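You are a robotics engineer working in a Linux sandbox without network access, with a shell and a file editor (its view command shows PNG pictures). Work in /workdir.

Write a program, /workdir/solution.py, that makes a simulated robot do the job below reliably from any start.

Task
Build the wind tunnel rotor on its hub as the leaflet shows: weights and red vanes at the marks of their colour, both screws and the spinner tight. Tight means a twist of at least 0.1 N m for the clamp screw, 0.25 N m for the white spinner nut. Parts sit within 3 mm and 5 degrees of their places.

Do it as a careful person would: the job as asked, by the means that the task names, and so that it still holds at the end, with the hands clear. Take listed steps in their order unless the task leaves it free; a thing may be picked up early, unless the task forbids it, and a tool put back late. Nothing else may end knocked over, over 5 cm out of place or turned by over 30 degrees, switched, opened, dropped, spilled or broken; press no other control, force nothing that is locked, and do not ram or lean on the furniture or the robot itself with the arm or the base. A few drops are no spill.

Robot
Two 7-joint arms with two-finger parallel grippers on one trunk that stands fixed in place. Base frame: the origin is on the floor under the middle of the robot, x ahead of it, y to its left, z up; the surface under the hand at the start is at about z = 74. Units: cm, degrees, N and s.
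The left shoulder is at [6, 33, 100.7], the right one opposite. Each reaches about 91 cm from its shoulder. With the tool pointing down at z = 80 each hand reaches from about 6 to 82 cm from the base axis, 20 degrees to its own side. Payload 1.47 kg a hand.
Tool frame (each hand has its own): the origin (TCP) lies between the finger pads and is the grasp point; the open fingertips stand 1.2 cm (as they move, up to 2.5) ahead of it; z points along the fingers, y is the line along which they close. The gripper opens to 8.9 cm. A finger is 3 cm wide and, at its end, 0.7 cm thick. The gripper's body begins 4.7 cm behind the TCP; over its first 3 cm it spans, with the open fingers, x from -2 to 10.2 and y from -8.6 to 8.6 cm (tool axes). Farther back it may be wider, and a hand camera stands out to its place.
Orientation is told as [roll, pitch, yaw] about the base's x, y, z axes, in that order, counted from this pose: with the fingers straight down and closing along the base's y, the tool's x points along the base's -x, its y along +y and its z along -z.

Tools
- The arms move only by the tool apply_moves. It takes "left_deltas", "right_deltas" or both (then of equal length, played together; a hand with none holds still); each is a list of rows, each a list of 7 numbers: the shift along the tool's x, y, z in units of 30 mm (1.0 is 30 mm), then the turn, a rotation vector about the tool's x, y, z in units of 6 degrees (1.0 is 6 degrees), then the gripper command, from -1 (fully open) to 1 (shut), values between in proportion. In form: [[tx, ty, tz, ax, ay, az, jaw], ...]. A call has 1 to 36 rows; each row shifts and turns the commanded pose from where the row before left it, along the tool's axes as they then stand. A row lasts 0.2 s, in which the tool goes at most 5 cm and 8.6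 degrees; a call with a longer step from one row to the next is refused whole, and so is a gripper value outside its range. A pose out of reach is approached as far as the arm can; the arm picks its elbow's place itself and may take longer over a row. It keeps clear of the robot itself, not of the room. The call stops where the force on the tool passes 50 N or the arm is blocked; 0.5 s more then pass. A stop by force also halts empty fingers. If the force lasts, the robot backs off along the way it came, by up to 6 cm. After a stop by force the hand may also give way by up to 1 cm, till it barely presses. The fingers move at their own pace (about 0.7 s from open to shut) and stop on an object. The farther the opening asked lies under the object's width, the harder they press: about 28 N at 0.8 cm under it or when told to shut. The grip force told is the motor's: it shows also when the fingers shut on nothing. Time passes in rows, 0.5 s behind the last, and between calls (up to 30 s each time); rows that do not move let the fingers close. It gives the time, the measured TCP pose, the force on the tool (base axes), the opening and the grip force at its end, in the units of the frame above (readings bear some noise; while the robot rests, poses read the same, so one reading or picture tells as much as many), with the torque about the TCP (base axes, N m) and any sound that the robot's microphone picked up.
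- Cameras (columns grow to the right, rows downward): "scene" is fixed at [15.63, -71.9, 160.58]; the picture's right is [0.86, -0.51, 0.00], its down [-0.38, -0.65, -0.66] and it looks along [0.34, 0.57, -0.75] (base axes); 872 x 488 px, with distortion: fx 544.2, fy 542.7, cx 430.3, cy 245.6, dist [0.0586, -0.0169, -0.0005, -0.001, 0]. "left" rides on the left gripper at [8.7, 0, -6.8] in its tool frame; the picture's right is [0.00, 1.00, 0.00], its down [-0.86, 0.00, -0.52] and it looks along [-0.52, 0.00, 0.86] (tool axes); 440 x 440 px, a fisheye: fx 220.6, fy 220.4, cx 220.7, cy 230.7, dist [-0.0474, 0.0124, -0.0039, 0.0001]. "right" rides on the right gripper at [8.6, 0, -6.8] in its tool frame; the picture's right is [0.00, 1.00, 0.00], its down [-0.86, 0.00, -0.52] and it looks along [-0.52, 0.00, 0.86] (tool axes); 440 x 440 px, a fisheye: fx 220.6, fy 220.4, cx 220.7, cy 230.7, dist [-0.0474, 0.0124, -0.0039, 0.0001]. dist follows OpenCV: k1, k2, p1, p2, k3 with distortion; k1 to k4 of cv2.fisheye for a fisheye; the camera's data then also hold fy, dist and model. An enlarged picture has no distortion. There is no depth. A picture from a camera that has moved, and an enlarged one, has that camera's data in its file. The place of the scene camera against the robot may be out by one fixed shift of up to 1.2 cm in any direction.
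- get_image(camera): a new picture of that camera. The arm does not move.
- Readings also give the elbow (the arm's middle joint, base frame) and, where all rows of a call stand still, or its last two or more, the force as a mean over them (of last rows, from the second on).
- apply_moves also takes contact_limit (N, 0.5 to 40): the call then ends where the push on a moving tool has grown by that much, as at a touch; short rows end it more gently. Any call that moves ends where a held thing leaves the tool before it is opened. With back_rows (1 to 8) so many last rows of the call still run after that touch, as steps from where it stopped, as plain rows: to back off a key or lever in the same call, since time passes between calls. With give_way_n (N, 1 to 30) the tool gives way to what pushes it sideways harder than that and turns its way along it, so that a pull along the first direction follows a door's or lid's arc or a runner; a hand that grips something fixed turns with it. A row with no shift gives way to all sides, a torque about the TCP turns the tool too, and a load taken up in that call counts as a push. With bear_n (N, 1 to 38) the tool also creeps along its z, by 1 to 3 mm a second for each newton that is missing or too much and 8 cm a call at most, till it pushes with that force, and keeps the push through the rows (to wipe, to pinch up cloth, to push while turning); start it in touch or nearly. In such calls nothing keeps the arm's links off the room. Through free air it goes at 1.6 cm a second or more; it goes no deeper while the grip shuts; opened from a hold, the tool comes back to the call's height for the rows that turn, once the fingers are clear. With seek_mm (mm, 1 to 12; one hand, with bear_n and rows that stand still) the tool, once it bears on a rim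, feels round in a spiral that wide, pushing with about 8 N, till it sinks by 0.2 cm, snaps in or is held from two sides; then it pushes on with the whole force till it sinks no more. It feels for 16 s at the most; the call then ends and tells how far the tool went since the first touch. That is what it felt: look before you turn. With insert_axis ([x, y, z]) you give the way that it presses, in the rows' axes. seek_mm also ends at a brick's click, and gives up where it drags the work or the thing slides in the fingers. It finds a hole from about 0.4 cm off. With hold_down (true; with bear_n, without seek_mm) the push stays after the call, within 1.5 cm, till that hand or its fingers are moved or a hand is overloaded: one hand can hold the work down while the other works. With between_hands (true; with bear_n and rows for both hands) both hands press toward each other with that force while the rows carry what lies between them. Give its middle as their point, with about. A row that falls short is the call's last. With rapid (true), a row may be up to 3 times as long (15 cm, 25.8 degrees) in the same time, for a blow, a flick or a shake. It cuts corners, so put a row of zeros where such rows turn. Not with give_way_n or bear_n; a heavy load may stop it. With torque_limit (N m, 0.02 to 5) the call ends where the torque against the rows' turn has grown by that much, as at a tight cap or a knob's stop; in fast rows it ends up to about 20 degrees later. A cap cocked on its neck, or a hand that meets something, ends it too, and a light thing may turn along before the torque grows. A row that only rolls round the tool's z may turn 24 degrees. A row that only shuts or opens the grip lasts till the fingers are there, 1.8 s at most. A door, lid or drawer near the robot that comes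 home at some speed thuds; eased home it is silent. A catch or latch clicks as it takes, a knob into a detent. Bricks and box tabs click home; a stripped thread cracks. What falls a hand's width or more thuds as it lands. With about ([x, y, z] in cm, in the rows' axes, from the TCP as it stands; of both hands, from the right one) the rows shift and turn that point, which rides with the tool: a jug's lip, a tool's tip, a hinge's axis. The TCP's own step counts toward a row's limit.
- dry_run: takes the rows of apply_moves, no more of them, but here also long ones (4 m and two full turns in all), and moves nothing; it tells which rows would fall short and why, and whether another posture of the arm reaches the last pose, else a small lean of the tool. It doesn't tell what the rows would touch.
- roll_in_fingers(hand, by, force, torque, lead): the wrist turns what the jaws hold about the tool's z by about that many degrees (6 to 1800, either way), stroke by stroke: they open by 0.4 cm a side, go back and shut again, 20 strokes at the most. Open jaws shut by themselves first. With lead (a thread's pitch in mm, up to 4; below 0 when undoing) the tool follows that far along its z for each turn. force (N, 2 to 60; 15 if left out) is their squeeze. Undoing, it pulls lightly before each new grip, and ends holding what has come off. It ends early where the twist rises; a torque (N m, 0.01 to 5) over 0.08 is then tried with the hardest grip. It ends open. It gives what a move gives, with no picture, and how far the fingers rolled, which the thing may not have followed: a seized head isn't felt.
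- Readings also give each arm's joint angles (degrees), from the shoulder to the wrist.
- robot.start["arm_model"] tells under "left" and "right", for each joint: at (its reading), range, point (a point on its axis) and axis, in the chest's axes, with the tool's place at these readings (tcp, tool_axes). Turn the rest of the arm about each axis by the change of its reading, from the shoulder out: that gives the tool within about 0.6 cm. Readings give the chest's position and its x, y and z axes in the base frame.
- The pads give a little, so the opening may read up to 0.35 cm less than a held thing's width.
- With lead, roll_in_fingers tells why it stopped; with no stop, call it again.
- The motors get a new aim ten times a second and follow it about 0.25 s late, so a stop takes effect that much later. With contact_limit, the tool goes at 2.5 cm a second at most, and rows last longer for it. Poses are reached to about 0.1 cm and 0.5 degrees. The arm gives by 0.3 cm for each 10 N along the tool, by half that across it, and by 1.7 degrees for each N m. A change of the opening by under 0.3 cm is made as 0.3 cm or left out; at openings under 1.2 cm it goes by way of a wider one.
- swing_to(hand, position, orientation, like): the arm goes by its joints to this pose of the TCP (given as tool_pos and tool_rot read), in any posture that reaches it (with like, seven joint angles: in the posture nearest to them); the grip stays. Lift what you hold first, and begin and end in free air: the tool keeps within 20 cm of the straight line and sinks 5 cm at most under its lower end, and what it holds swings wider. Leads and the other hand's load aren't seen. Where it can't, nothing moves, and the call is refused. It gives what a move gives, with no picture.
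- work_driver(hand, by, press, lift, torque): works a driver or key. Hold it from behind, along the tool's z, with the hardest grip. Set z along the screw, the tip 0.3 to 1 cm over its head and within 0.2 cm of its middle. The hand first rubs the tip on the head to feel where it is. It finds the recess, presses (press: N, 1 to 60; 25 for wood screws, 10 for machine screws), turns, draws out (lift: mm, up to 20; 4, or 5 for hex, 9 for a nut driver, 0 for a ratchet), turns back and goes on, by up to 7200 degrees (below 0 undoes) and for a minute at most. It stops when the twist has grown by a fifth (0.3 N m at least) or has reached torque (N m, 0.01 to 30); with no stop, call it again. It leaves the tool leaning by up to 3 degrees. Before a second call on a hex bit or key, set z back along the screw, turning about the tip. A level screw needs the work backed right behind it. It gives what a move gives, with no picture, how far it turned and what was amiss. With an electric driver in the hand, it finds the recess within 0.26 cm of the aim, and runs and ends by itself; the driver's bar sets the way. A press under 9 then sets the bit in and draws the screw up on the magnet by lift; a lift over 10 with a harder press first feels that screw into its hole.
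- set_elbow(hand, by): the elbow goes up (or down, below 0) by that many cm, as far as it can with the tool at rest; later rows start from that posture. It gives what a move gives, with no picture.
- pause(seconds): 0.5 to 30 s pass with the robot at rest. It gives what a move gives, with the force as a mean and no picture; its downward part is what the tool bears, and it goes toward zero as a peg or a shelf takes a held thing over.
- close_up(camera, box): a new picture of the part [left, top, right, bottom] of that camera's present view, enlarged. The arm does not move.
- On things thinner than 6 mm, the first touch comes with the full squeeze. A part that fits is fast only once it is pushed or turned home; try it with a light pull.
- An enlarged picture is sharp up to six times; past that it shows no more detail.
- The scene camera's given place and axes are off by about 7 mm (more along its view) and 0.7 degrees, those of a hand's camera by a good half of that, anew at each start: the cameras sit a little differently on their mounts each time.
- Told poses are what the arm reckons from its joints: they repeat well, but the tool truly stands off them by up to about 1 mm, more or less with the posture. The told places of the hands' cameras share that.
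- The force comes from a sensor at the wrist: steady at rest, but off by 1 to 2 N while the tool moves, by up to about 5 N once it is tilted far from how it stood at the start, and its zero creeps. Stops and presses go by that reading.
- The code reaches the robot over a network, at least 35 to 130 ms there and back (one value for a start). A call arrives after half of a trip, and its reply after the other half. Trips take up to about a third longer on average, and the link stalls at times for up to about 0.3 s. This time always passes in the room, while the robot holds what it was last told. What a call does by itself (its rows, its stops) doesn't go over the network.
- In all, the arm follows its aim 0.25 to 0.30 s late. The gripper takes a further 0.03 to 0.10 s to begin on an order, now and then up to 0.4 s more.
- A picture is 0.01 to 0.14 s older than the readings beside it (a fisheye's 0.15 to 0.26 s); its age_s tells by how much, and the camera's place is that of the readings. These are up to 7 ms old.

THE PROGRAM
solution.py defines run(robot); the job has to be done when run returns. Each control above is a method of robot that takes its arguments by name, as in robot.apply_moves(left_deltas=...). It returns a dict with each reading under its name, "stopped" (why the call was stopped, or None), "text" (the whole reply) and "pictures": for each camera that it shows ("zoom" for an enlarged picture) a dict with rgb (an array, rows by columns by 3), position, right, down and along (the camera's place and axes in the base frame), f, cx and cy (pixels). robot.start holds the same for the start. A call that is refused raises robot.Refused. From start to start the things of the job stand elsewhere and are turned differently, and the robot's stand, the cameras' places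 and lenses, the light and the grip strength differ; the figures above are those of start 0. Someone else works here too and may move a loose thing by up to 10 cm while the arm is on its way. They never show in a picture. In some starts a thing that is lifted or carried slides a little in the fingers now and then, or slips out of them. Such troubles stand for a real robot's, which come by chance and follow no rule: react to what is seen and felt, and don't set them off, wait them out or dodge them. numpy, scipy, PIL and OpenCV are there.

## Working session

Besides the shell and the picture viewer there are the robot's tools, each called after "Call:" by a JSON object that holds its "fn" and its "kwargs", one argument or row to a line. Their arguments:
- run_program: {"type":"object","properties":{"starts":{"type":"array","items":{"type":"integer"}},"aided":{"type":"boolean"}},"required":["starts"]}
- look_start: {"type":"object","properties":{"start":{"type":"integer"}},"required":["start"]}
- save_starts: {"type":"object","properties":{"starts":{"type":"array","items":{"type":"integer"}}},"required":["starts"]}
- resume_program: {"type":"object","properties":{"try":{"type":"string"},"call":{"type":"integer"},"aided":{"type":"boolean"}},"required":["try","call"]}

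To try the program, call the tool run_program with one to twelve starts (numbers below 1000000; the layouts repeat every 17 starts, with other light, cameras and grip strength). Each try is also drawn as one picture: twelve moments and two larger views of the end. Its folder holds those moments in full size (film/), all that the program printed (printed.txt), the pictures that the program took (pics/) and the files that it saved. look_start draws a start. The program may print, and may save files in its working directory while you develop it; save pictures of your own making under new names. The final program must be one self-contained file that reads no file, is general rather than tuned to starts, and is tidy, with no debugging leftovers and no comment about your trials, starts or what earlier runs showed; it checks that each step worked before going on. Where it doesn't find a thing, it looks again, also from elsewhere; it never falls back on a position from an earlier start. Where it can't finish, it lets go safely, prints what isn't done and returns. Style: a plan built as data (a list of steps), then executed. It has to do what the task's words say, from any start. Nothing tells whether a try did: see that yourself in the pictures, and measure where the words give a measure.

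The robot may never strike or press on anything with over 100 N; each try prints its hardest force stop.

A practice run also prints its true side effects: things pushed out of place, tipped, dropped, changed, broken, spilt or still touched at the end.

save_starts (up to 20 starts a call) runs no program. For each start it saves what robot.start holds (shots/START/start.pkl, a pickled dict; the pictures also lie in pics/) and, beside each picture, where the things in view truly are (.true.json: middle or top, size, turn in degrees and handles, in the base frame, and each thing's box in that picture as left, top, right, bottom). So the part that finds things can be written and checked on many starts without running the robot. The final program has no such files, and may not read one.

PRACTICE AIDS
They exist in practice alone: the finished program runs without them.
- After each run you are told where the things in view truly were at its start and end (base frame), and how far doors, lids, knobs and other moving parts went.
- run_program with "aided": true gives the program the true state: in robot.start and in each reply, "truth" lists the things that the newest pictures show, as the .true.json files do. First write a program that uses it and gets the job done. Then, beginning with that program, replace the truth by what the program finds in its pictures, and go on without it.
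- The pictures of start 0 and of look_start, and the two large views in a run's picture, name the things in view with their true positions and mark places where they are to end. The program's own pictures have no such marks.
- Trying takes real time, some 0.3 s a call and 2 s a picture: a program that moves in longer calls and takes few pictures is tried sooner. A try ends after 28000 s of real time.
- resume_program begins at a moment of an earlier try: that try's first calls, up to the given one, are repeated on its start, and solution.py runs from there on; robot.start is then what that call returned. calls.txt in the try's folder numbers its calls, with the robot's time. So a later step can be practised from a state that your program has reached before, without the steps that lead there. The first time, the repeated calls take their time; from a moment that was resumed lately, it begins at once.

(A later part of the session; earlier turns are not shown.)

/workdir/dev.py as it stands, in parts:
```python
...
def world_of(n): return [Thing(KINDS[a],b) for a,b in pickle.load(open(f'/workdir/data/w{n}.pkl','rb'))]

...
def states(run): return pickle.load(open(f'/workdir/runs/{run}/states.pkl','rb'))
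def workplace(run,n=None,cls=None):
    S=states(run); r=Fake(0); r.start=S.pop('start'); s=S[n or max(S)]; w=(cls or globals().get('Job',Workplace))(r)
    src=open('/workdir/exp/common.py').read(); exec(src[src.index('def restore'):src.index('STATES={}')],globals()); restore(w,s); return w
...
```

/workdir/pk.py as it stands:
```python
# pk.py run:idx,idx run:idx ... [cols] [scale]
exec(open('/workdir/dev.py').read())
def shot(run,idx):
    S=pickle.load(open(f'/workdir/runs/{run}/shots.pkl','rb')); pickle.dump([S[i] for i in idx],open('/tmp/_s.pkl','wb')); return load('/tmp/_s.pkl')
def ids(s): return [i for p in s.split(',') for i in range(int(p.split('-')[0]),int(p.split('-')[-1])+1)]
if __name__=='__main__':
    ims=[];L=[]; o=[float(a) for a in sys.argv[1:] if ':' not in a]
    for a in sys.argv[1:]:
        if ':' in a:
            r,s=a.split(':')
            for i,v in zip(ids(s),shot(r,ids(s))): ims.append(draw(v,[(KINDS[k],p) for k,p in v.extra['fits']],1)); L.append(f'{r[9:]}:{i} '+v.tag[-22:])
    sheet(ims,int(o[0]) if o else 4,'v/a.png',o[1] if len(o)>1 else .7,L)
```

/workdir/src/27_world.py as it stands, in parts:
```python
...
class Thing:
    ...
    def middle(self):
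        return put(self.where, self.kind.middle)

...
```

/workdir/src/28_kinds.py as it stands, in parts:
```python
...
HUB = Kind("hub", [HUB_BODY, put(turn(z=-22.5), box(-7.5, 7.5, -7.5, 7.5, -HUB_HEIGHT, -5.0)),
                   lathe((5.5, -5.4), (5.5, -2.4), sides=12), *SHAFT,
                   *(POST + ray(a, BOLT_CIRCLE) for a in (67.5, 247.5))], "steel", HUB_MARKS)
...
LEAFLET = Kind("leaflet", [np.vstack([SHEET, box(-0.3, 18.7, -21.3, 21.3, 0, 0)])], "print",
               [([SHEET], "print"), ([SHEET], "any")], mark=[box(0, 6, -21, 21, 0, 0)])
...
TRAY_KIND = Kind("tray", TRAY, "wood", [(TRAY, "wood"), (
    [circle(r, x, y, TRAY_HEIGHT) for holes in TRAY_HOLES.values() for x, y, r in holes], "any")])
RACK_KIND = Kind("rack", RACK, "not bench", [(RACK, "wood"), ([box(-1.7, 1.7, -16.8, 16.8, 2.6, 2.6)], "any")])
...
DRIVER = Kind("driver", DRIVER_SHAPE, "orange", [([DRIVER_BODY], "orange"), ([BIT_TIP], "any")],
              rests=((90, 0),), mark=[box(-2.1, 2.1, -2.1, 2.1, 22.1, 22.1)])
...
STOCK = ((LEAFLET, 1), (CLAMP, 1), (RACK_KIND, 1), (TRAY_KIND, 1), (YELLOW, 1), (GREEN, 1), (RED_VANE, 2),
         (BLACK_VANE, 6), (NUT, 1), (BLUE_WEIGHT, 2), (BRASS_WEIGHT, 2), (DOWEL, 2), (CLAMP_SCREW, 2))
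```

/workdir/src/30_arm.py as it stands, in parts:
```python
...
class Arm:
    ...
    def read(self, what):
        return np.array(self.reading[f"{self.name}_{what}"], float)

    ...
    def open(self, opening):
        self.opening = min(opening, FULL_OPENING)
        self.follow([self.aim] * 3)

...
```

```bash
cd /workdir && cat src/60_handling.py src/70_job.py
```

```text
# ---------------------------------------------------------------- handling

# depth: from how far above its seat a part may meet something. entered: within what height of
# its seat it is surely in its last guide.
Fitting = namedtuple("Fitting", "depth entered")
FITTINGS = {BLUE_WEIGHT: Fitting(1.6, 1.25), BRASS_WEIGHT: Fitting(1.6, 1.25), DOWEL: Fitting(1.6, 1.5),
            RED_VANE: Fitting(1.8, 1.4), BLACK_VANE: Fitting(1.8, 1.4), CLAMP: Fitting(6.5, 1.0),
            CLAMP_SCREW: Fitting(0.5, 0.25), YELLOW: Fitting(4.4, 2.4), GREEN: Fitting(2.6, 0.7),
            NUT: Fitting(0.4, 0.2), DRIVER: Fitting(6.5, 5.0)}
PECKS = [ray(first + 60 * k, radius) for first, radius in ((0, 0.16), (30, 0.3)) for k in range(6)]


class Handler(Planner):
    """Takes things up, carries them and puts them in or down."""

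    def sight(self, arm, thing):
        """Where the arm's camera shows a thing to lie, or None if it is not at its place."""
        view = arm.close_up(thing.corners, 1.5)
        where, share = fit([view], thing.kind.features, thing.where, (0.5, 0.5, 0, 0, 0, 4), 0.25, 0.7,
                           self.obstacles(thing))
        far, angle = gap(where, thing.where)
        trace("sight", thing.kind.name, (where - thing.where)[:2, 3], angle, share)
        note([view], thing.kind, where)
        return where if share > 0.35 and far < 0.7 and angle < 8 else None

    def reach_for(self, arm, thing, grip):
        """From where it hovers, brings the open fingers round a thing; for a very low one, onto the bench."""
        goal = thing.where @ grip.tool
        if self.forearm_spare(arm, line(arm.aim, goal)) < -0.4:
            raise Trouble(f"the {arm.name} forearm has no room on the way to the {thing.kind.name}")
        beyond = 0.4 if put(goal, (0, 0, tip_of(grip.width)))[2] < BENCH + 0.12 else 0.0
        short = arm.feel(goal @ shift(z=beyond), step=0.5, via=goal @ shift(z=1.5 - HOVER)) - beyond
        trace("reach", short, (inv(goal) @ arm.pose)[:3, 3])
        if short > 0.35:
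            thing.sure = False
            raise Trouble(f"the fingers met something on their way to the {thing.kind.name}")

    def close_on(self, arm, thing, grip):
        before = arm.pose
        arm.open(0)
        trace("width", arm.width, grip.width)
        if not max(0.15, grip.width - 0.45) < arm.width < grip.width + 0.35:
            thing.sure = False
            raise Trouble(f"the fingers closed to {arm.width:.1f} cm, which is not the {thing.kind.name}'s width")
        off = (inv(thing.where @ grip.tool) @ before)[:3, 3]
        arm.load, arm.grip = thing, replace(grip, tool=grip.tool @ shift(off[0], 0, off[2]))

    def take(self, thing, stance):
        """Grips a thing and lifts it clear."""
        _, arm, grip, thing.where = stance
        arm.opening = grip.width + grip.play
        for _ in range(2):
            self.travel(arm, thing.where @ grip.tool @ shift(z=-HOVER))
            where = self.sight(arm, thing)
            if where is None:
                thing.sure = False
                raise Lost(f"the {thing.kind.name} is not where it was")
            thing.where = where
            self.reach_for(arm, thing, grip)
            where = self.sight(arm, thing)
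            if where is not None and gap(where, thing.where)[0] < 0.35:
                break
        self.close_on(arm, thing, grip)
        self.lift(arm)

    def lift(self, arm):
        """Draws the load straight up till it is free of whatever it stands in, as far as there is headroom."""
        thing, things = arm.load, self.obstacles()
        heights = np.arange(1.0, 10.0)
        free = [clearance(things, thing.kind.skin, [moved(thing.where, d * EZ)]) >= 0.5 for d in heights]
        rise = next((d for d, here, above in zip(heights, free, free[1:]) if here and above), 8) + 0.5
        bare_hand = hand(round(arm.width, 1)).skin
        least = clearance(things, bare_hand, [arm.aim], 0.2, floor=0) - 0.1
        rise = next((d - 0.4 for d in np.arange(0.5, rise, 0.5)
                     if clearance(things, bare_hand, [moved(arm.aim, d * EZ)]) < least), rise)
        if arm.feel(moved(arm.aim, rise * EZ), 25, 0.5) > 0.7:
            self.let_go(arm)
            raise Trouble(f"the {thing.kind.name} does not come free")

    def let_go(self, arm):
        """Opens the fingers a little and draws the hand back."""
        if arm.load and arm.load is not self.other(arm).load:
            arm.load.sure = False
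        arm.load = None
        if arm.width > arm.opening + 0.12:
            arm.open(arm.width + RELEASE)
        arm.follow(line(arm.aim, arm.aim @ shift(z=-HOVER), 1.5))
        arm.aim = arm.pose

    def hand_over(self, giving, taking):
        giver, taker = giving.arm, taking.arm
        thing, features = giver.load, giver.load.kind.features
        self.travel(giver, giving.where @ giver.grip.tool)
        taker.opening = taking.grip.width + taking.grip.play
        where = taking.where
        for _ in range(3):
            hover = where @ taking.grip.tool @ shift(z=-HOVER)
            self.travel(taker, hover)
            views = [arm.close_up(put(where, thing.kind.corners), 1.2) for arm in (taker, giver)]
            fingers = [Thing(Kind("fingers", finger_pieces(giver.width)), giver.pose)]
            where, share = fit(views, features, where, (0.5, 0.15, 0.5, 3, 10, 3), 0.3, 0.8, fingers, giver.pose[:3, :3])
            where, _ = fit(views[:1], features, where, (0.1, 0.1, 0, 0, 0, 0), 0.15, 0, fingers, taker.pose[:3, :3])
            trace("handover", (inv(taking.where) @ where)[:3, 3], rotv(inv(taking.where) @ where), share)
            note(views, thing.kind, where)
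            if share < 0.3:
                raise Trouble(f"the {thing.kind.name} is not to be made out in the {giver.name} hand")
            if gap(hover, where @ taking.grip.tool @ shift(z=-HOVER))[0] < 1.5:
                break
        giver.grip, thing.where = replace(giver.grip, tool=inv(where) @ giver.pose), where
        self.reach_for(taker, thing, taking.grip)
        self.close_on(taker, thing, taking.grip)
        self.let_go(giver)

    def carry(self, thing, route):
        """Takes a thing up unless it is held, and hands it on as the route says. Returns the last stance."""
        self.failures.update((start.arm, start.grip) for start, _ in route)
        trace("route", thing.kind.name, thing.middle, [(s.arm.name, s.grip.width, round(s.cost + e.cost, 1)) for s, e in route])
        if route[0][0].arm.load is not thing:
            self.take(thing, route[0][0])
        for (_, giving), (taking, _) in zip(route, route[1:]):
            self.hand_over(giving, taking)
        return route[-1][1]

    def check_load(self, arm, thorough=False):
        """Sees how the load sits in the fingers. If it has shifted, the other hand's camera looks too."""
        thing, features, things = arm.load, arm.load.kind.features, self.obstacles()
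        view = arm.close_up(thing.corners, 1.2)
        guess, axes = view.tool @ inv(arm.grip.tool), view.tool[:3, :3]
        spin = 2 if thing.kind is CLAMP else 0
        where, share = fit([view], features, guess, (0.08, 0.05, 0.1, 0, 0, spin), 0.2, 0.5, things, axes)
        trace("load", (inv(view.tool) @ where - inv(arm.grip.tool))[:3, 3], gap(where, guess)[1], share)
        if thorough or share < 0.45 or gap(where, guess)[0] > 0.18:
            helper, things = self.other(arm), things + arm.bulk[:1]
            side = axes[:, 1] * np.sign(axes[:, 1] @ (helper.chain.shoulder - thing.middle)) - 0.6 * axes[:, 0]
            target = np.r_[thing.middle[:2], min(thing.middle[2], put(view.tool, (0, 0, 3))[2])]
            views = self.look(helper, target, slant(heading(side), 25), 14 + 1.5 * thing.kind.radius,
                              thing.kind.radius + 2, things)
            self.park(helper)
            where, share = fit([view, *views], features, guess, (1, 0.05, 1, 0, 15, 2 * spin), 0.5, 1.2, things, axes)
            where, _ = fit([view], features, where, (0.1, 0.05, 0, 0, 0, 0), 0.15, 0, things, axes)
            trace("load2", (inv(view.tool) @ where - inv(arm.grip.tool))[:3, 3], gap(where, guess)[1], share, len(views))
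            note(views, thing.kind, where)
            if share < 0.3:
                raise Trouble(f"the {thing.kind.name} is not to be made out in the {arm.name} hand")
        note([view], thing.kind, where)
        arm.grip = replace(arm.grip, tool=inv(where) @ view.tool)

    def lower(self, arm, goal):
        """Lowers the load from where it hovers. Tells whether it went in."""
        entered = FITTINGS[arm.load.kind].entered
        left = arm.sink(goal[2, 3])
        trace("insert", arm.load.kind.name, left, arm.read("force"), (arm.pose - goal)[:2, 3])
        if 0.25 < left < entered:
            left = arm.push(goal[2, 3] + 0.1, 20) - goal[2, 3]
            trace("pushed", left)
        return left < max(0.25, entered - 0.5)

    def grope(self, arm, goal):
        """Brings the load to one place after the other where its hole may be."""
        yield
        if arm.load.kind in (DOWEL, CLAMP_SCREW):
            above = (FITTINGS[arm.load.kind].depth + 0.4) * EZ
            for offset in PECKS:
                arm.move(moved(goal, above + offset), 0.5, 0.08)
                yield
        else:
            for _ in range(2):
                arm.seek(0.35)
                yield

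    def insert(self, arm, seat):
        """Puts the load into its seat, and keeps hold of it."""
        kind, depth = arm.load.kind, FITTINGS[arm.load.kind].depth
        for attempt in range(3):
            self.travel(arm, moved(seat, (depth + 2) * EZ) @ arm.grip.tool)
            self.check_load(arm, attempt > 0)
            goal = seat @ arm.grip.tool
            arm.move(moved(goal, (depth + 0.4) * EZ), within=0.06)
            if any(self.lower(arm, goal) for _ in self.grope(arm, goal)):
                return
            self.lift(arm)
        raise Trouble(f"the {kind.name} does not go into its place")

    def set_down(self, arm, where):
        goal = where @ arm.grip.tool
        self.travel(arm, moved(goal, 4 * EZ))
        if arm.feel(moved(goal, -1.5 * EZ)) > 3.2:
            self.survey.rule_out(arm.load.middle, arm.load.kind.radius + 3)
            raise Trouble(f"the place for the {arm.load.kind.name} is not free")
        self.let_go(arm)

    def put_aside(self, thing, seat=None):
        """Moves a thing to a handy place on the bench. Tells whether there was a way to do so."""
        thing = thing if thing.sure else self.make_sure(thing)
        route = thing and self.detour(thing, seat)
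        if route:
            end = self.carry(thing, route)
            self.set_down(end.arm, end.where)
        return bool(route)

    def put_away(self, arm):
        """Frees a hand: the driver goes back into its stand, anything else onto the bench."""
        thing = arm.load
        self.lift(arm)
        if thing.kind is DRIVER:
            seat, start = self.loose(STAND_KIND)[0].where @ IN_STAND, Stance(0, arm, arm.grip, thing.where)
            end = self.stance(arm, thing, seat, arm.grip)
            route = [(start, end)] if end else self.relay(thing, [start], seat, sum(GRIPS[DRIVER], []))
            if route:
                arm = self.carry(thing, route).arm
                self.insert(arm, seat)
                self.let_go(arm)
                thing.where, thing.sure = seat, True
                return
        end = next(self.lay_downs(thing, arm, arm.grip, thing.middle[:2]), None)
        place = self.free_places(thing, (45, 15 * arm.side), thing.kind.radius + 3, 1)[0]
        self.set_down(arm, end.where if end else thing.kind.settled(moved(thing.where, place - thing.middle)))

    def free_hands(self):
        """Gets both hands empty and clear of everything."""
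        for arm in sorted(self.arms, key=lambda a: bool(a.load)):
            if arm.load:
                self.put_away(arm)
            elif clearance(self.obstacles() + self.other(arm).bulk, arm.skin, [arm.aim], 1.5) < 1.5:
                self.let_go(arm)


# ----------------------------------------------------------------- the job

SCREW_SET, BIT_HOME = 1.22, 1.83        # above the hub: a loose screw's foot, the bit's tip in a tight one
SPINNER_SET, SPINNER_HOME = 7.5, 6.6    # the spinner's foot on the end of its thread, and when it is tight
SCREW_TWIST, SPINNER_TWIST = 0.3, 0.4   # N m
# How the fingertips are put on top of a part to feel its height and to press it home.
TOUCHES = {kind: from_above(top, opening, 0, (0,) if kind.round else SQUARE, (0, -20, 20)) for kind, top, opening in (
    (BLUE_WEIGHT, 2.8, 0), (BRASS_WEIGHT, 2.8, 0), (DOWEL, 4.4, 0), (RED_VANE, 1.38, 0), (BLACK_VANE, 1.38, 0),
    (CLAMP, 2.1, 2.4), (YELLOW, 1.8, 3.0), (GREEN, 1.3, 3.0), (NUT, 5.6, 0))}


class Job(Handler):
    """The steps of the build."""

    def part_at(self, kind, seat):
        return next((t for t in self.things if t.fitted and t.kind is kind and gap(t.where, seat)[0] < 1.5), None)

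    def as_reckoned(self, arm, where):
        """A pose at the hub, as this arm has to be told it."""
        return arm.hub @ inv(self.hub) @ where

    def next_part(self, kind, seat):
        """The loose thing of this kind that is nearest to the seat. Looks for one if none is known."""
        for searching in (False, True):
            if searching:
                self.take_stock()
            for thing in sorted(self.loose(kind), key=lambda t: (t.shut_in, norm(t.middle - seat[:3, 3]))):
                thing = thing if thing.sure else self.make_sure(thing)
                if thing:
                    return thing
        raise Lost(f"no {kind.name} is to be seen")

    def clear_the_way(self, vane, seat):
        """Moves aside the parts that this vane's blade would shut in."""
        blade = Thing(vane.kind, seat)
        for thing in self.neighbours(blade, 15):
            if thing is not vane and not self.is_handy(thing, blade) \
                    and (thing in self.neighbours(blade, 8) or self.is_handy(thing)):
                self.put_aside(thing)

    def bring(self, kind, seat):
        """Gets a thing of this kind into a hand that can fit it. Returns the stance to fit it in."""
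        for _ in range(4):
            thing = self.next_part(kind, seat)
            if kind in (RED_VANE, BLACK_VANE):
                self.clear_the_way(thing, seat)
            route = self.route(thing, seat)
            if route:
                return self.carry(thing, route)
            if kind is DRIVER or not (self.put_aside(thing, seat) or any(map(self.put_aside, self.neighbours(thing, 8)))):
                thing.shut_in, thing.sure = True, False
        raise Trouble(f"there is no way to bring the {kind.name} to its place")

    def height_of(self, arm, thing, seat, press):
        """Feels how far a part stands above its seat, after pressing it down if that is asked."""
        stance = next(filter(None, (self.stance(a, thing, seat, grip) for grip in sorted(
            TOUCHES[thing.kind], key=lambda g: g.cost) for a in (arm, self.other(arm)))), None)
        if not stance:
            raise Trouble(f"the top of the {thing.kind.name} is out of reach")
        arm, goal = stance.arm, self.as_reckoned(stance.arm, stance.where) @ stance.grip.tool
        arm.opening = stance.grip.width
        self.travel(arm, moved(goal, 2.5 * EZ), 0.15)
        height = arm.sink(goal[2, 3])
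        trace("height", thing.kind.name, height)
        if press and height > 0.12:
            arm.push(goal[2, 3], 42)
            height = arm.sink(goal[2, 3])
            trace("pressed", height)
        self.let_go(arm)
        return height

    def fit_part(self, kind, seat):
        thing, arm = self.next_part(kind, seat), self.arms[1]
        if kind is not DOWEL or gap(thing.where, seat)[0] > 1.3:      # a pin that is partly in only needs pressing
            _, arm, _, where = self.bring(kind, seat)
            thing = arm.load
            self.insert(arm, self.as_reckoned(arm, where))
            self.let_go(arm)
        thing.where = seat.copy()
        if kind is CLAMP_SCREW:
            if self.sight(arm, thing) is None:
                raise Lost("the screw did not stay in its hole")
        else:
            height = self.height_of(arm, thing, seat, True)
            if abs(height) > 0.25:
                thing.where, thing.sure = moved(seat, height * EZ), height > 0
                raise Trouble(f"the top of the {kind.name} is {height:.1f} cm off its height")
        thing.fitted = True

    def aim_driver(self, arm, screw, head):
        """Sets the bit over a screw's head. A touch on the disc beside it tells how far the bit stands out."""
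        outward = unit((head - arm.hub)[:3, 3] * (1, 1, 0))
        beside = moved(head, 1.6 * outward + (POST_HEIGHT + DISC_THICKNESS + arm.hub[2, 3] - head[2, 3]) * EZ)
        self.travel(arm, moved(beside, 3.5 * EZ) @ arm.grip.tool)
        self.check_load(arm)
        arm.move(moved(beside, 2 * EZ) @ arm.grip.tool)
        longer = arm.feel(moved(beside, -1.5 * EZ) @ arm.grip.tool, 3, 0.3) - 1.5
        trace("bit", longer)
        if longer < -1.3:
            raise Trouble("the bit does not reach the disc")
        arm.grip = replace(arm.grip, tool=shift(z=longer) @ arm.grip.tool)
        arm.move(moved(head, 1.6 * outward + 0.7 * EZ) @ arm.grip.tool, 1.0)
        view = arm.close_up([head[:3, 3], arm.load.where[:3, 3]], 2.0)
        tip, _ = fit([view], [([BIT_TIP], "any")], view.tool @ inv(arm.grip.tool), (0.2, 0.2, 0, 0, 0, 0), 0.25, 0.4)
        where, share = fit([view], [(SCREW[1:], "any")], moved(head, -(SHANK + HEAD) * EZ), (0.1, 0.1, 0, 0, 0, 0), 0.2)
        trace("aim", (tip - view.tool @ inv(arm.grip.tool))[:2, 3], (where - head)[:2, 3], share)
        note([view], DRIVER, tip)
        note([view], CLAMP_SCREW, where)
        if share < 0.25:
            screw.fitted = screw.sure = False
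            raise Lost("the screw is not in its hole")
        arm.grip = replace(arm.grip, tool=inv(tip) @ view.tool)
        arm.move(pose(put(where, (0, 0, SHANK + HEAD + 0.7)), head[:3, :3]) @ arm.grip.tool, 1.0, 0.06)

    def tighten_screw(self, kind, seat):
        screw, head = self.part_at(kind, seat), seat @ shift(z=SHANK + HEAD)
        stance = next((self.stance(arm, arm.load, head, arm.grip) for arm in self.arms if arm.load), None)
        if not stance:
            self.free_hands()
            stance = self.bring(DRIVER, head)
        arm = stance.arm
        self.aim_driver(arm, screw, self.as_reckoned(arm, stance.where))
        for _ in range(3):
            report = arm.call("work_driver", by=3600, press=10, lift=4, torque=SCREW_TWIST)
            height = arm.load.where[2, 3] - arm.hub[2, 3] - BIT_HOME
            trace("driven", height)
            screw.tight = "twist" in report and abs(height) < 0.3
            if screw.tight or arm.reading["stopped"]:
                break
        self.lift(arm)
        if not screw.tight:
            raise Trouble(f"the screw is not tight; the bit ended {height:.1f} cm above its depth")

    def start_spinner(self, kind, seat):
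        _, arm, _, where = self.bring(kind, seat)
        self.insert(arm, self.as_reckoned(arm, where))
        spinner = arm.load
        spinner.where, spinner.fitted = seat.copy(), True
        self.roll(arm, 540)
        self.let_go(arm)

    def roll(self, arm, by):
        """Turns the spinner down its thread. Tells whether it has come tight."""
        arm.load = None
        report = arm.call("roll_in_fingers", by=by, lead=1.5, torque=SPINNER_TWIST)
        arm.opening = arm.width
        return "torque asked for" in report

    def tighten_spinner(self, kind, seat):
        spinner = self.part_at(kind, seat)
        stances = self.stances(spinner, spinner.where, GRIPS[kind][0])
        if not stances:
            raise Trouble("the spinner is out of reach")
        _, arm, grip, where = stances[0]
        goal = self.as_reckoned(arm, moved(where, -0.3 * EZ)) @ grip.tool
        arm.opening = grip.width + grip.play
        self.travel(arm, goal @ shift(z=-HOVER), 0.1)
        tight = arm.feel(goal, step=0.5) < 0.35 and any(self.roll(arm, 1800) for _ in range(6))
        self.let_go(arm)
        height = self.height_of(arm, spinner, moved(seat, (SPINNER_HOME - SPINNER_SET) * EZ), False)
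        spinner.tight = tight and abs(height) < 0.25
        if not spinner.tight:
            raise Trouble(f"the spinner is not tight; its top is {height:.1f} cm off its height")

    def is_fitted(self, kind, seat):
        return bool(self.part_at(kind, seat))

    def is_tight(self, kind, seat):
        return self.is_fitted(kind, seat) and self.part_at(kind, seat).tight

    def put_back(self, kind, seat):
        self.free_hands()

    def is_back(self, kind, seat):
        return not any(arm.load for arm in self.arms)


Step = namedtuple("Step", "name action check kind seat")


def make_plan(hub, blue_holes):
    """The steps in the leaflet's order, with their seats in the base frame."""
    def fitting(kind, seats):
        return [Step(f"fit {kind.name} {i + 1}", Job.fit_part, Job.is_fitted, kind, hub @ seat)
                for i, seat in enumerate(seats)]
    holes = [pose(ring - 1.6 * EZ) for ring in HUB_RINGS]
    sockets = [turn(z=45 * k) @ shift(x=SOCKET_CIRCLE) for k in range(8)]
    screws = [pose(ray(angle, BOLT_CIRCLE) + SCREW_SET * EZ) for angle in (67.5, 247.5)]
    return [
        *fitting(BLUE_WEIGHT, [holes[k] for k in range(4) if k in blue_holes]),
        *fitting(BRASS_WEIGHT, [holes[k] for k in range(4) if k not in blue_holes]),
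        *fitting(DOWEL, [pose(ray(angle, BOLT_CIRCLE) - 1.6 * EZ) for angle in (-22.5, 157.5)]),
        *fitting(RED_VANE, sockets[::4]),
        *fitting(BLACK_VANE, sockets[1:4] + sockets[5:]),
        *fitting(CLAMP, [turn(z=67.5) @ shift(z=POST_HEIGHT)]),
        *fitting(CLAMP_SCREW, screws),
        *(Step(f"tighten screw {i + 1}", Job.tighten_screw, Job.is_tight, CLAMP_SCREW, hub @ seat)
          for i, seat in enumerate(screws)),
        Step("put the driver back", Job.put_back, Job.is_back, DRIVER, None),
        *fitting(YELLOW, [shift(z=3.5)]),
        *fitting(GREEN, [shift(z=5.3)]),
        Step("start the spinner on its thread", Job.start_spinner, Job.is_fitted, NUT, hub @ shift(z=SPINNER_SET)),
        Step("tighten the spinner", Job.tighten_spinner, Job.is_tight, NUT, hub @ shift(z=SPINNER_SET)),
    ]


def attempt(robot, name, action, *arguments):
    """Runs an action and tells whether it went through."""
    try:
        action(*arguments)
    except (Trouble, robot.Refused) as trouble:
        print(f"{name}: {trouble}")
        trace("TROUBLE", name, trouble)
        return False
    return True


def execute(robot, job, plan):
    """Works at the first step that is not done till all are done, or till one has failed too often."""
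    tries = Counter()
    while True:
        step = next((s for s in plan if not s.check(job, s.kind, s.seat)), None)
        if not step or tries[step.name] >= 6:
            return
        tries[step.name] += 1
        trace("STEP", step.name)
        if attempt(robot, step.name, step.action, job, step.kind, step.seat):
            job.failures.clear()
        elif not any(attempt(robot, "free the hands", job.free_hands) for _ in range(4)):
            return


def run(robot):
    job = Job(robot)
    job.unfold()
    if not any(attempt(robot, "look over the bench", job.take_stock) for _ in range(3)):
        print("Not done: the whole build, as the hub was not found.")
        return
    plan = make_plan(job.hub, job.blue_holes)
    execute(robot, job, plan)
    for arm in job.arms:
        attempt(robot, "clear the hands", job.park, arm)
    left = [step.name for step in plan if not step.check(job, step.kind, step.seat)]
    print("Not done: " + ", ".join(left) if left else "The rotor is built.")
```

```bash
cd /workdir && cat exp/common.py; cat mk.sh; ls exp; cat an.py; cat t17.py; cat ed.py; cat mm.sh
```

```text
# ==== development harness ====
import pickle, time, copyreg, os, sys, traceback
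np.set_printoptions(precision=2,suppress=True,linewidth=170)
SHOTS=[]; LOG=[]; T0=time.time(); RB=[None]
KINDS={k.name:k for k in list(globals().values()) if isinstance(k,Kind)}
class Rec:
    def __init__(s,r): s.r=r; s.n=0; s.start=r.start; s.Refused=r.Refused; s.t=0; RB[0]=s; s.last=r.start
    def __getattr__(s,name):
        def f(**k):
            try: out=getattr(s.r,name)(**k)
            except s.Refused as e:
                LOG.append(f'   refused {name} {e}'); raise
            s.n+=1; s.t=out.get('time_s',s.t); s.last=out
            o={a:b for a,b in k.items() if 'deltas' not in a}
            if name!='close_up':
                h=k.get('hand') or ('left' if 'left_deltas' in k else 'right')
                LOG.append(f"   #{s.n} {name[:5]} {h[0]} {len(k.get(h+'_deltas',[]))} {o if name!='swing_to' else ''} p{out[h+'_tool_pos']} r{out[h+'_tool_rot']} F{out[h+'_force']} T{out[h+'_wrist_torque']} w{out[h+'_gripper_width']} g{out[h+'_gripper_force']} q{np.round(out[h+'_joint angles']).astype(int).tolist()} {out['stopped'] or ''} "+' | '.join(l for l in out['text'].split('\n') if not l.startswith(('left_','right_','time_s','chest'))))
            return out
        return f
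W=[]
def trace(*a):
    if a[0]=='STEP':
        checkpoint(W[0]); dump()
        if a[1]==globals().get('STOP'): raise KeyError('stop')
    if a[0]=='TROUBLE' and sum('TROUBLE' in l for l in LOG)>=globals().get('MAXT',99): LOG.append('[ '+str(a)); raise KeyError('stop')
    LOG.append(f'[{RB[0].n} {RB[0].t:.0f}s r{time.time()-T0:.0f} p{len(SHOTS)}] '+' '.join(('%.2f'%x if isinstance(x,float) else str(x)) for x in a))
_close_up=Arm.close_up
def _cu(arm,points,border=0.0):
    v=_close_up(arm,points,border)
    tag='/'.join(f.name for f in traceback.extract_stack()[-4:-1])
    SHOTS.append(dict(tag=tag,png=cv2.imencode('.jpg',v.rgb,[cv2.IMWRITE_JPEG_QUALITY,97,cv2.IMWRITE_JPEG_SAMPLING_FACTOR,cv2.IMWRITE_JPEG_SAMPLING_FACTOR_444])[1],told=v.told,f=v.f,centre=v.centre,model=None,dist=None,tool=arm.pose,hand=arm.name,mount=arm.mount,width=arm.width,q=arm.read('joint angles'),fix=arm.fix,balance=arm.balance,call=RB[0].n,truth=RB[0].last.get('truth'),fits=[]))
    v.shot=SHOTS[-1]
    return v
Arm.close_up=_cu
def note(views,kind,where):
    for v in views: v.shot['fits'].append((kind.name,where))
def state(w):
    return dict(things=[(t.kind.name,t.where,t.fitted,t.quality,t.sure,t.tight) for t in w.things],arms=[dict(aim=a.aim,opening=a.opening,mount=a.mount,fix=a.fix,balance=a.balance,hub=a.hub,grip=a.grip and (a.grip.tool,a.grip.width,a.grip.play,a.grip.cost),load=w.things.index(a.load) if a.load else None) for a in w.arms],
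        rounds=w.rounds,hub=w.hub,blue=getattr(w,'blue_holes',None),survey=w.survey and (w.survey.low,cv2.imencode('.png',w.survey.bare)[1],cv2.imencode('.png',w.survey.bench)[1]))
def restore(w,s):
    w.things=[]
    for k,p,f,q,u,t in s['things']: w.things.append(Thing(KINDS[k],p,q,u)); w.things[-1].fitted=f; w.things[-1].tight=t
    for a,d in zip(w.arms,s['arms']):
        a.__dict__.update(d); a.grip=a.grip and Grip(*a.grip); a.load=None if d['load'] is None else w.things[d['load']]
    w.rounds=s['rounds']; w.hub=s['hub']; w.blue_holes=s['blue']
    if s['survey']:
        w.survey=Survey.__new__(Survey); w.survey.low=s['survey'][0]; w.survey.bare,w.survey.bench=(cv2.imdecode(x,0) for x in s['survey'][1:])
STATES={}
def checkpoint(w):
    STATES[RB[0].n]=dict(pickle.loads(pickle.dumps(state(w))),t=RB[0].t)
def dump():
    pickle.dump(dict(STATES,start=RB[0].start),open('states.pkl','wb')); open('log.txt','w').write('\n'.join(LOG)+'\n')
def begin(robot,cls,resume=None):
    """a fresh workplace, or the one of a checkpoint if this is a resumed try"""
    r=Rec(robot)
    if robot.start.get('time_s',0)==0: return cls(r)
    S=pickle.load(open(f'/workdir/runs/{resume}/states.pkl','rb')); now=robot.start; r.start=S.pop('start')
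    n=min(S,key=lambda k:abs(S[k]['t']-now['time_s'])); w=cls(r); restore(w,S[n]); r.n=n
    for a in w.arms: a.reading=now
    return w
#!/bin/bash
# mk.sh [RESUME] [STOP] [MAXT] [exp]
cd /workdir; e=${4:-full}
r=None; s=None; [ -n "$1" ] && r="'$1'"; [ -n "$2" ] && s="'$2'"
sed -i "1s/.*/RESUME=$r; STOP=$s; MAXT=${3:-6}/" exp/$e.py; ./build.sh $e
common.py
full.py
geo1.py
mot1.py
phys1.py
phys2.py
phys3.py
proto.txt
stock.py
surv1.py
# anomalies of runs
import sys,re,glob
exec(open('/workdir/dev.py').read())
for d in sorted(glob.glob(f'/workdir/runs/{sys.argv[1]}*'),key=lambda d:int(d.split('start')[1])):
    if not __import__("os").path.exists(d+"/log.txt"): continue
    run=d.split('/')[-1]; out=[]; step=''; ins=0; seeks=0; lows=[]
    try: S=states(run); w=workplace(run,min(k for k in S if k!='start'))
    except Exception as e: w=None
    worst=(99,); low=(999,)
    for l in open(d+'/log.txt'):
        m=re.match(r'\[(\d+) \d+s r\d+ (p\d+)\] (.*)',l)
        if m:
            n,p,s=m.groups(); s=re.sub(' +',' ',s.replace('np.float64','')); a=s.split(); tag=f'{n}/{p} '
            if a[0]=='STEP': step=s[5:]; ins=0
            if a[0]=='insert': ins+=1; seeks+=ins==2
            if a[0] in('TROUBLE','load2','no') or a[0]=='insert' and ins>2 or a[0] in('sight','handover','aim','examined','calibrated') and re.match(r'0\.[0-4]',a[-1]) or a[0] in('pressed','driven') and abs(float(a[-1])+.07)>.12 or a[0]=='height' and 'pin' not in s and abs(float(a[-1])+.07)>.12 or a[0]=='examined' and s.count('[')<2: out.append(tag+s[:130])
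        m=re.match(r'   #(\d+) \w+ (\w) .* q\[(.*?)\] (.*)',l)
        if m:
            r=m.group(4)
            if re.search('passed its limit|blocked|fell short|out of reach|heard: (?!click)',r): out.append('#'+m.group(1)+' '+('seek ' if 'seek_mm' in l else '')+(re.search(r'heard[^|]*',r).group(0) if 'heard' in r else r[:110]))
            if w:
                arm=w.arms[m.group(2)=='r']; q=np.array(eval(m.group(3)),float); P=arm.chain.forward(q)[1]
                L=np.vstack([arm.links(q),np.c_[np.linspace(P[1],P[3],5),np.full(5,6.)]])
                worst=min(worst,min([(round(t.distance(L,30),1),t.kind.name,m.group(1)) for t in w.things if t.kind in(DRIVER,LEAFLET)],default=(99,))); low=min(low,(round(P[3][2]),m.group(1)))
        if 'refused' in l: out.append(l.strip()[:150])
    print('==',run,'last:',step,'| seeks',seeks,'links',worst,'elbow',low); print('\n'.join('  '+o for o in out)) if out else None
# replay of the stock detection of runs
exec(open('dev.py').read())
import resource
for run in sys.argv[1:]:
    S=states(run); w=workplace(run,min(k for k in S if k!='start')); n=int(run.split('start')[1])
    vs=[v for v in load(f'runs/{run}/shots.pkl')[:42] if 'scan' in v.tag]; t0=time.process_time()
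    known=[t for t in w.things if t.kind in (HUB,STAND_KIND,DRIVER)]
    known+=spot(Survey(vs[:5],*AREA).find_bench(),LEAFLET,1,[])
    Sv=Survey(vs[5:],*AREA,known).find_bench()
    for kind,count in STOCK:
        missing=count-sum(t.kind is kind for t in known); known+=spot(Sv,kind,missing,known) if missing else []
    ref=world_of(n%17)
    def s(t):
        e=min([norm((t.middle-r.middle)[:2]) for r in ref if r.kind is t.kind],default=99)
        return t.kind.name[:3]+'%d'%(100*t.quality)+('!(%.0f,%.0f e%.1f)'%(*t.middle[:2],e) if e>.7 else '')
    print(run,len(known),' '.join(map(s,known[1:])),'cpu%d'%(time.process_time()-t0),'MB',resource.getrusage(0).ru_maxrss//1000)
def sub(f,a,b,n=1):
    import glob
    f=glob.glob('/workdir/src/%s_*'%f)[0] if isinstance(f,int) else f
    s=open(f).read(); assert a in s,(f,a); open(f,'w').write(s.replace(a,b) if n==0 else s.replace(a,b,n))
def cut(f,a,b,new):
    """replaces from a up to (not including) b"""
    import glob
    f=glob.glob('/workdir/src/%s_*'%f)[0] if isinstance(f,int) else f
    s=open(f).read(); i=s.index(a); j=s.index(b,i+1) if b else len(s); open(f,'w').write(s[:i]+new+s[j:])
#!/bin/bash
# runs the mock on two cores
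printf '%s\n' "$@" | OMP_NUM_THREADS=1 OPENBLAS_NUM_THREADS=1 xargs -P2 -n1 python3 mock.py 2>&1 | cut -c1-200
```

```bash
cd /workdir && cat exp/job.py 2>/dev/null | head -120; cat dev.py; ls runs | tail -30; df -h . | tail -1
```

```text
import glob,pickle,sys
for _f in sorted(glob.glob('/workdir/src/*.py')): exec(compile(open(_f).read(),_f,'exec'))
np.set_printoptions(precision=3,suppress=True,linewidth=150)
def load(path):
    out=[]
    for s in pickle.load(open(path,'rb')):
        t=s['told']
        v=View(dict(rgb=cv2.imdecode(s['png'],1),right=t[:3,0],down=t[:3,1],along=t[:3,2],position=t[:3,3],f=s['f'][0],fy=s['f'][1],cx=s['centre'][0],cy=s['centre'][1],model=s['model'],dist=s['dist']))
        v.tag=s['tag']; v.tool=s['tool']; v.hand=s['hand']; v.mount=s['mount']; v.width=s['width']; v.q=s['q']; v.extra=s
        if s.get('fix') is not None: v.correct(s['fix'])
        if 'balance' in s: v.balance=s['balance']; v.fingers=placed(v.tool,finger_pieces(v.width)+[PALM])
        out.append(v)
    return out
def sheet(ims,nc,out,sc=1,labels=None):
    ims=[cv2.resize(np.ascontiguousarray(i),None,fx=sc,fy=sc,interpolation=cv2.INTER_AREA if sc<1 else cv2.INTER_CUBIC) for i in ims]
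    ims=[cv2.cvtColor(i,cv2.COLOR_GRAY2RGB) if i.ndim==2 else i for i in ims]
    for k,i in enumerate(ims): cv2.putText(i,str(k if labels is None else labels[k]),(3,13),0,0.45,(255,0,255),1)
    H=max(i.shape[0] for i in ims); W=max(i.shape[1] for i in ims)
    ims=[cv2.copyMakeBorder(i,0,H-i.shape[0],0,W-i.shape[1],0) for i in ims]
    while len(ims)%nc: ims.append(np.zeros_like(ims[0]))
    cv2.imwrite(out,np.vstack([np.hstack(ims[i:i+nc]) for i in range(0,len(ims),nc)])[:,:,::-1])
class Fake:
    def __init__(s,n): s.start=pickle.load(open(f'/workdir/shots/{n}/start.pkl','rb'))
def survey_of(n,tag='survey'):
    al=load(f'/workdir/data/s{n}.pkl')
    for h in ('left','right'):
        b=white_balance([v for v in al if v.hand==h and v.tag.startswith('survey')])
        for v in al:
            if v.hand==h: v.balance=b; v.fingers=placed(v.tool,finger_pieces(v.width)+[PALM])
    return [v for v in al if v.tag.startswith(tag)]
import json,time
def truth_of(n):
    T={}
    for f in glob.glob(f'/workdir/shots/{n%17}/pics/*.true.json'):
        for t in json.load(open(f))['things']: T[tuple(t['centre'])]=t
    return list(T.values())
KINDS={k.name:k for k in globals().values() if isinstance(k,Kind)}
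def draw(v,things,sc=2,col=(0,255,0),feat=True):
    im=cv2.resize(v.rgb,None,fx=sc,fy=sc,interpolation=cv2.INTER_CUBIC)
    for k,w in things:
        for shape,_ in (k.features if feat else [(k.shape,0)]):
            p,_=outline(v,shape,w,3.0)
            for q in v.project(put(w,p)):
                if v.shows(q): cv2.circle(im,tuple(np.int32(((q+.5)*sc-.5)*4)),2,col,-1,cv2.LINE_AA,2)
    return im
def world_of(n): return [Thing(KINDS[a],b) for a,b in pickle.load(open(f'/workdir/data/w{n}.pkl','rb'))]

def trace(*a): print(*a)
def note(*a): pass
def states(run): return pickle.load(open(f'/workdir/runs/{run}/states.pkl','rb'))
def workplace(run,n=None,cls=None):
    S=states(run); r=Fake(0); r.start=S.pop('start'); s=S[n or max(S)]; w=(cls or globals().get('Job',Workplace))(r)
    src=open('/workdir/exp/common.py').read(); exec(src[src.index('def restore'):src.index('STATES={}')],globals()); restore(w,s); return w
def show(run,idx,nc=4,out='v/a.png',sc=1):
    vs=load(f'/workdir/runs/{run}/shots.pkl'); idx=[i for i in idx if i<len(vs)]
    sheet([draw(vs[i],[(KINDS[k],p) for k,p in vs[i].extra['fits']],1) for i in idx],nc,out,sc,['%d %s'%(i,vs[i].tag[-30:]) for i in idx])
018_start0
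019_start0
020_start4
020_start9
021_start0
021_start1
021_start10
021_start12
021_start13
021_start14
021_start2
021_start3
021_start5
021_start6
021_start7
021_start8
022_start1
023_start1
024_start1
024_start11
024_start13
024_start14
024_start15
024_start16
024_start2
024_start3
024_start5
024_start6
024_start7
024_start8
/dev/vda        252G  4.1G   78G   5% /
```

```bash
cd /workdir && cat exp/full.py; cat exp/stock.py; cat > t28.py <<'E'
exec(open('dev.py').read())
for n in range(17):
    W=world_of(n)
    print(n,len(W),' '.join('%s(%.0f,%.0f)'%(t.kind.name[:4],*t.middle[:2]) for t in W if t.kind in (HUB,DRIVER,LEAFLET,RACK_KIND,TRAY_KIND)), 'x',np.round([min(t.middle[0] for t in W),max(t.middle[0] for t in W)]),'y',np.round([min(t.middle[1] for t in W),max(t.middle[1] for t in W)]))
for run in sorted(glob.glob('runs/024*')):
    run=run[5:]; S=states(run); w=workplace(run,min(k for k in S if k!='start'))
    c=Counter(t.kind.name for t in w.things); exp=Counter({k.name:n for k,n in STOCK}); exp.update(['hub','stand','driver'])
    b=w.survey.bench; r,cc=np.nonzero(b)
    print(run,len(w.things),'missing',dict(exp-c),'bench x',w.survey.low[0]+.25*cc.min(),w.survey.low[0]+.25*cc.max(),'y',w.survey.low[1]+.25*r.min(),w.survey.low[1]+.25*r.max())
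E
python3 t28.py
```

```text
RESUME=None; STOP=None; MAXT=6
def run(robot):
    w=begin(robot,Job,RESUME); W.append(w)
    try:
        if w.hub is None: w.unfold(); w.take_stock()
        plan=make_plan(w.hub,w.blue_holes); execute(robot,w,plan)
        for arm in w.arms: w.park(arm)
        print('left',[s.name for s in plan if not s.check(w,s.kind,s.seat)][:2])
    except Exception as e:
        print('stop' if isinstance(e,KeyError) and e.args==('stop',) else traceback.format_exc()[-900:])
    finally:
        dump(); pickle.dump(SHOTS,open('shots.pkl','wb')); print('real',int(time.time()-T0),'cpu',int(time.process_time()))
def run(robot):
    w=begin(robot,Workplace)
    try:
        w.unfold(); w.take_stock(); w.park(w.arms[1]); checkpoint(w)
    finally:
        dump(); print('\n'.join(l for l in LOG if l[0]=='['))
0 26 hub(54,-6) driv(70,-49) leaf(86,4) rack(60,-32) tray(37,16) x [32. 86.] y [-49.  44.]
1 26 hub(56,-16) driv(82,-53) leaf(93,-3) rack(60,-41) tray(37,14) x [30. 93.] y [-61.  36.]
2 26 hub(57,7) driv(66,-33) leaf(92,22) rack(64,-19) tray(40,34) x [32. 92.] y [-40.  60.]
3 26 hub(51,-16) driv(67,-56) leaf(83,-12) rack(54,-39) tray(35,13) x [28. 83.] y [-56.  35.]
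4 26 hub(50,-10) driv(50,-55) leaf(88,-15) rack(47,-38) tray(42,17) x [32. 88.] y [-57.  47.]
5 26 hub(61,-13) driv(69,-54) leaf(97,-13) rack(61,-39) tray(54,18) x [43. 97.] y [-54.  35.]
6 26 hub(60,-11) driv(63,-54) leaf(98,-18) rack(58,-38) tray(56,22) x [44. 98.] y [-54.  41.]
7 26 hub(49,-6) driv(64,-50) leaf(88,-5) rack(61,-32) tray(43,25) x [30. 88.] y [-52.  28.]
8 26 hub(53,-27) driv(68,-19) leaf(86,-35) rack(46,-55) tray(57,0) x [32. 86.] y [-68.  19.]
9 26 hub(49,-11) driv(56,-54) leaf(87,-12) rack(52,-40) tray(45,13) x [31. 87.] y [-56.  39.]
10 26 hub(50,-12) driv(47,-52) leaf(86,-6) rack(48,-38) tray(40,14) x [33. 86.] y [-52.  39.]
11 26 hub(47,-6) driv(44,-50) leaf(85,-8) rack(42,-32) tray(37,25) x [27. 85.] y [-50.  43.]
12 25 hub(52,-28) driv(68,-19) leaf(86,-38) rack(45,-55) tray(49,3) x [30. 86.] y [-63.  22.]
13 25 hub(56,-9) driv(74,-45) leaf(92,5) rack(61,-34) tray(41,18) x [32. 92.] y [-56.  37.]
14 26 hub(49,-19) driv(49,-62) leaf(86,-24) rack(40,-45) tray(44,13) x [29. 86.] y [-62.  24.]
15 26 hub(57,-8) driv(62,-54) leaf(92,1) rack(59,-37) tray(43,17) x [39. 92.] y [-57.  39.]
16 26 hub(51,-2) driv(71,-42) leaf(89,-2) rack(52,-29) tray(38,25) x [30. 89.] y [-42.  48.]
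024_start1 24 missing {'stand': 1, 'driver': 1} bench x 20.75 99.0 y -87.75 60.5
024_start11 26 missing {} bench x 19.25 98.75 y -84.75 64.75
024_start13 26 missing {} bench x 23.75 99.0 y -80.75 67.25
024_start14 25 missing {'dowel pin': 1} bench x 15.0 97.75 y -94.0 52.75
024_start15 26 missing {} bench x 28.5 98.75 y -79.25 65.25
024_start16 26 missing {} bench x 26.0 98.75 y -72.75 69.25
024_start2 26 missing {} bench x 26.75 99.0 y -64.75 80.5
024_start3 26 missing {} bench x 21.0 99.25 y -87.25 59.5
024_start5 26 missing {} bench x 39.5 99.0 y -82.25 56.5
024_start6 26 missing {} bench x 37.5 98.75 y -80.5 59.0
024_start7 26 missing {} bench x 18.5 96.0 y -77.75 69.0
024_start8 26 missing {} bench x 17.0 98.0 y -105.0 44.75
```

```bash
cd /workdir && python3 pk.py 024_start1:0-4 024_start5:0-4 5 0.8 && python3 - <<'E'
import cv2,numpy as np
ims=[cv2.resize(cv2.imread(f'/workdir/shots/{n}/pics/000_scene.png'),None,fx=.6,fy=.6,interpolation=cv2.INTER_AREA) for n in (1,5,8,12,13,14)]
cv2.imwrite('/workdir/v/b.png',np.vstack([np.hstack(ims[:3]),np.hstack(ims[3:])]))
E
```

```text
(no output)
```

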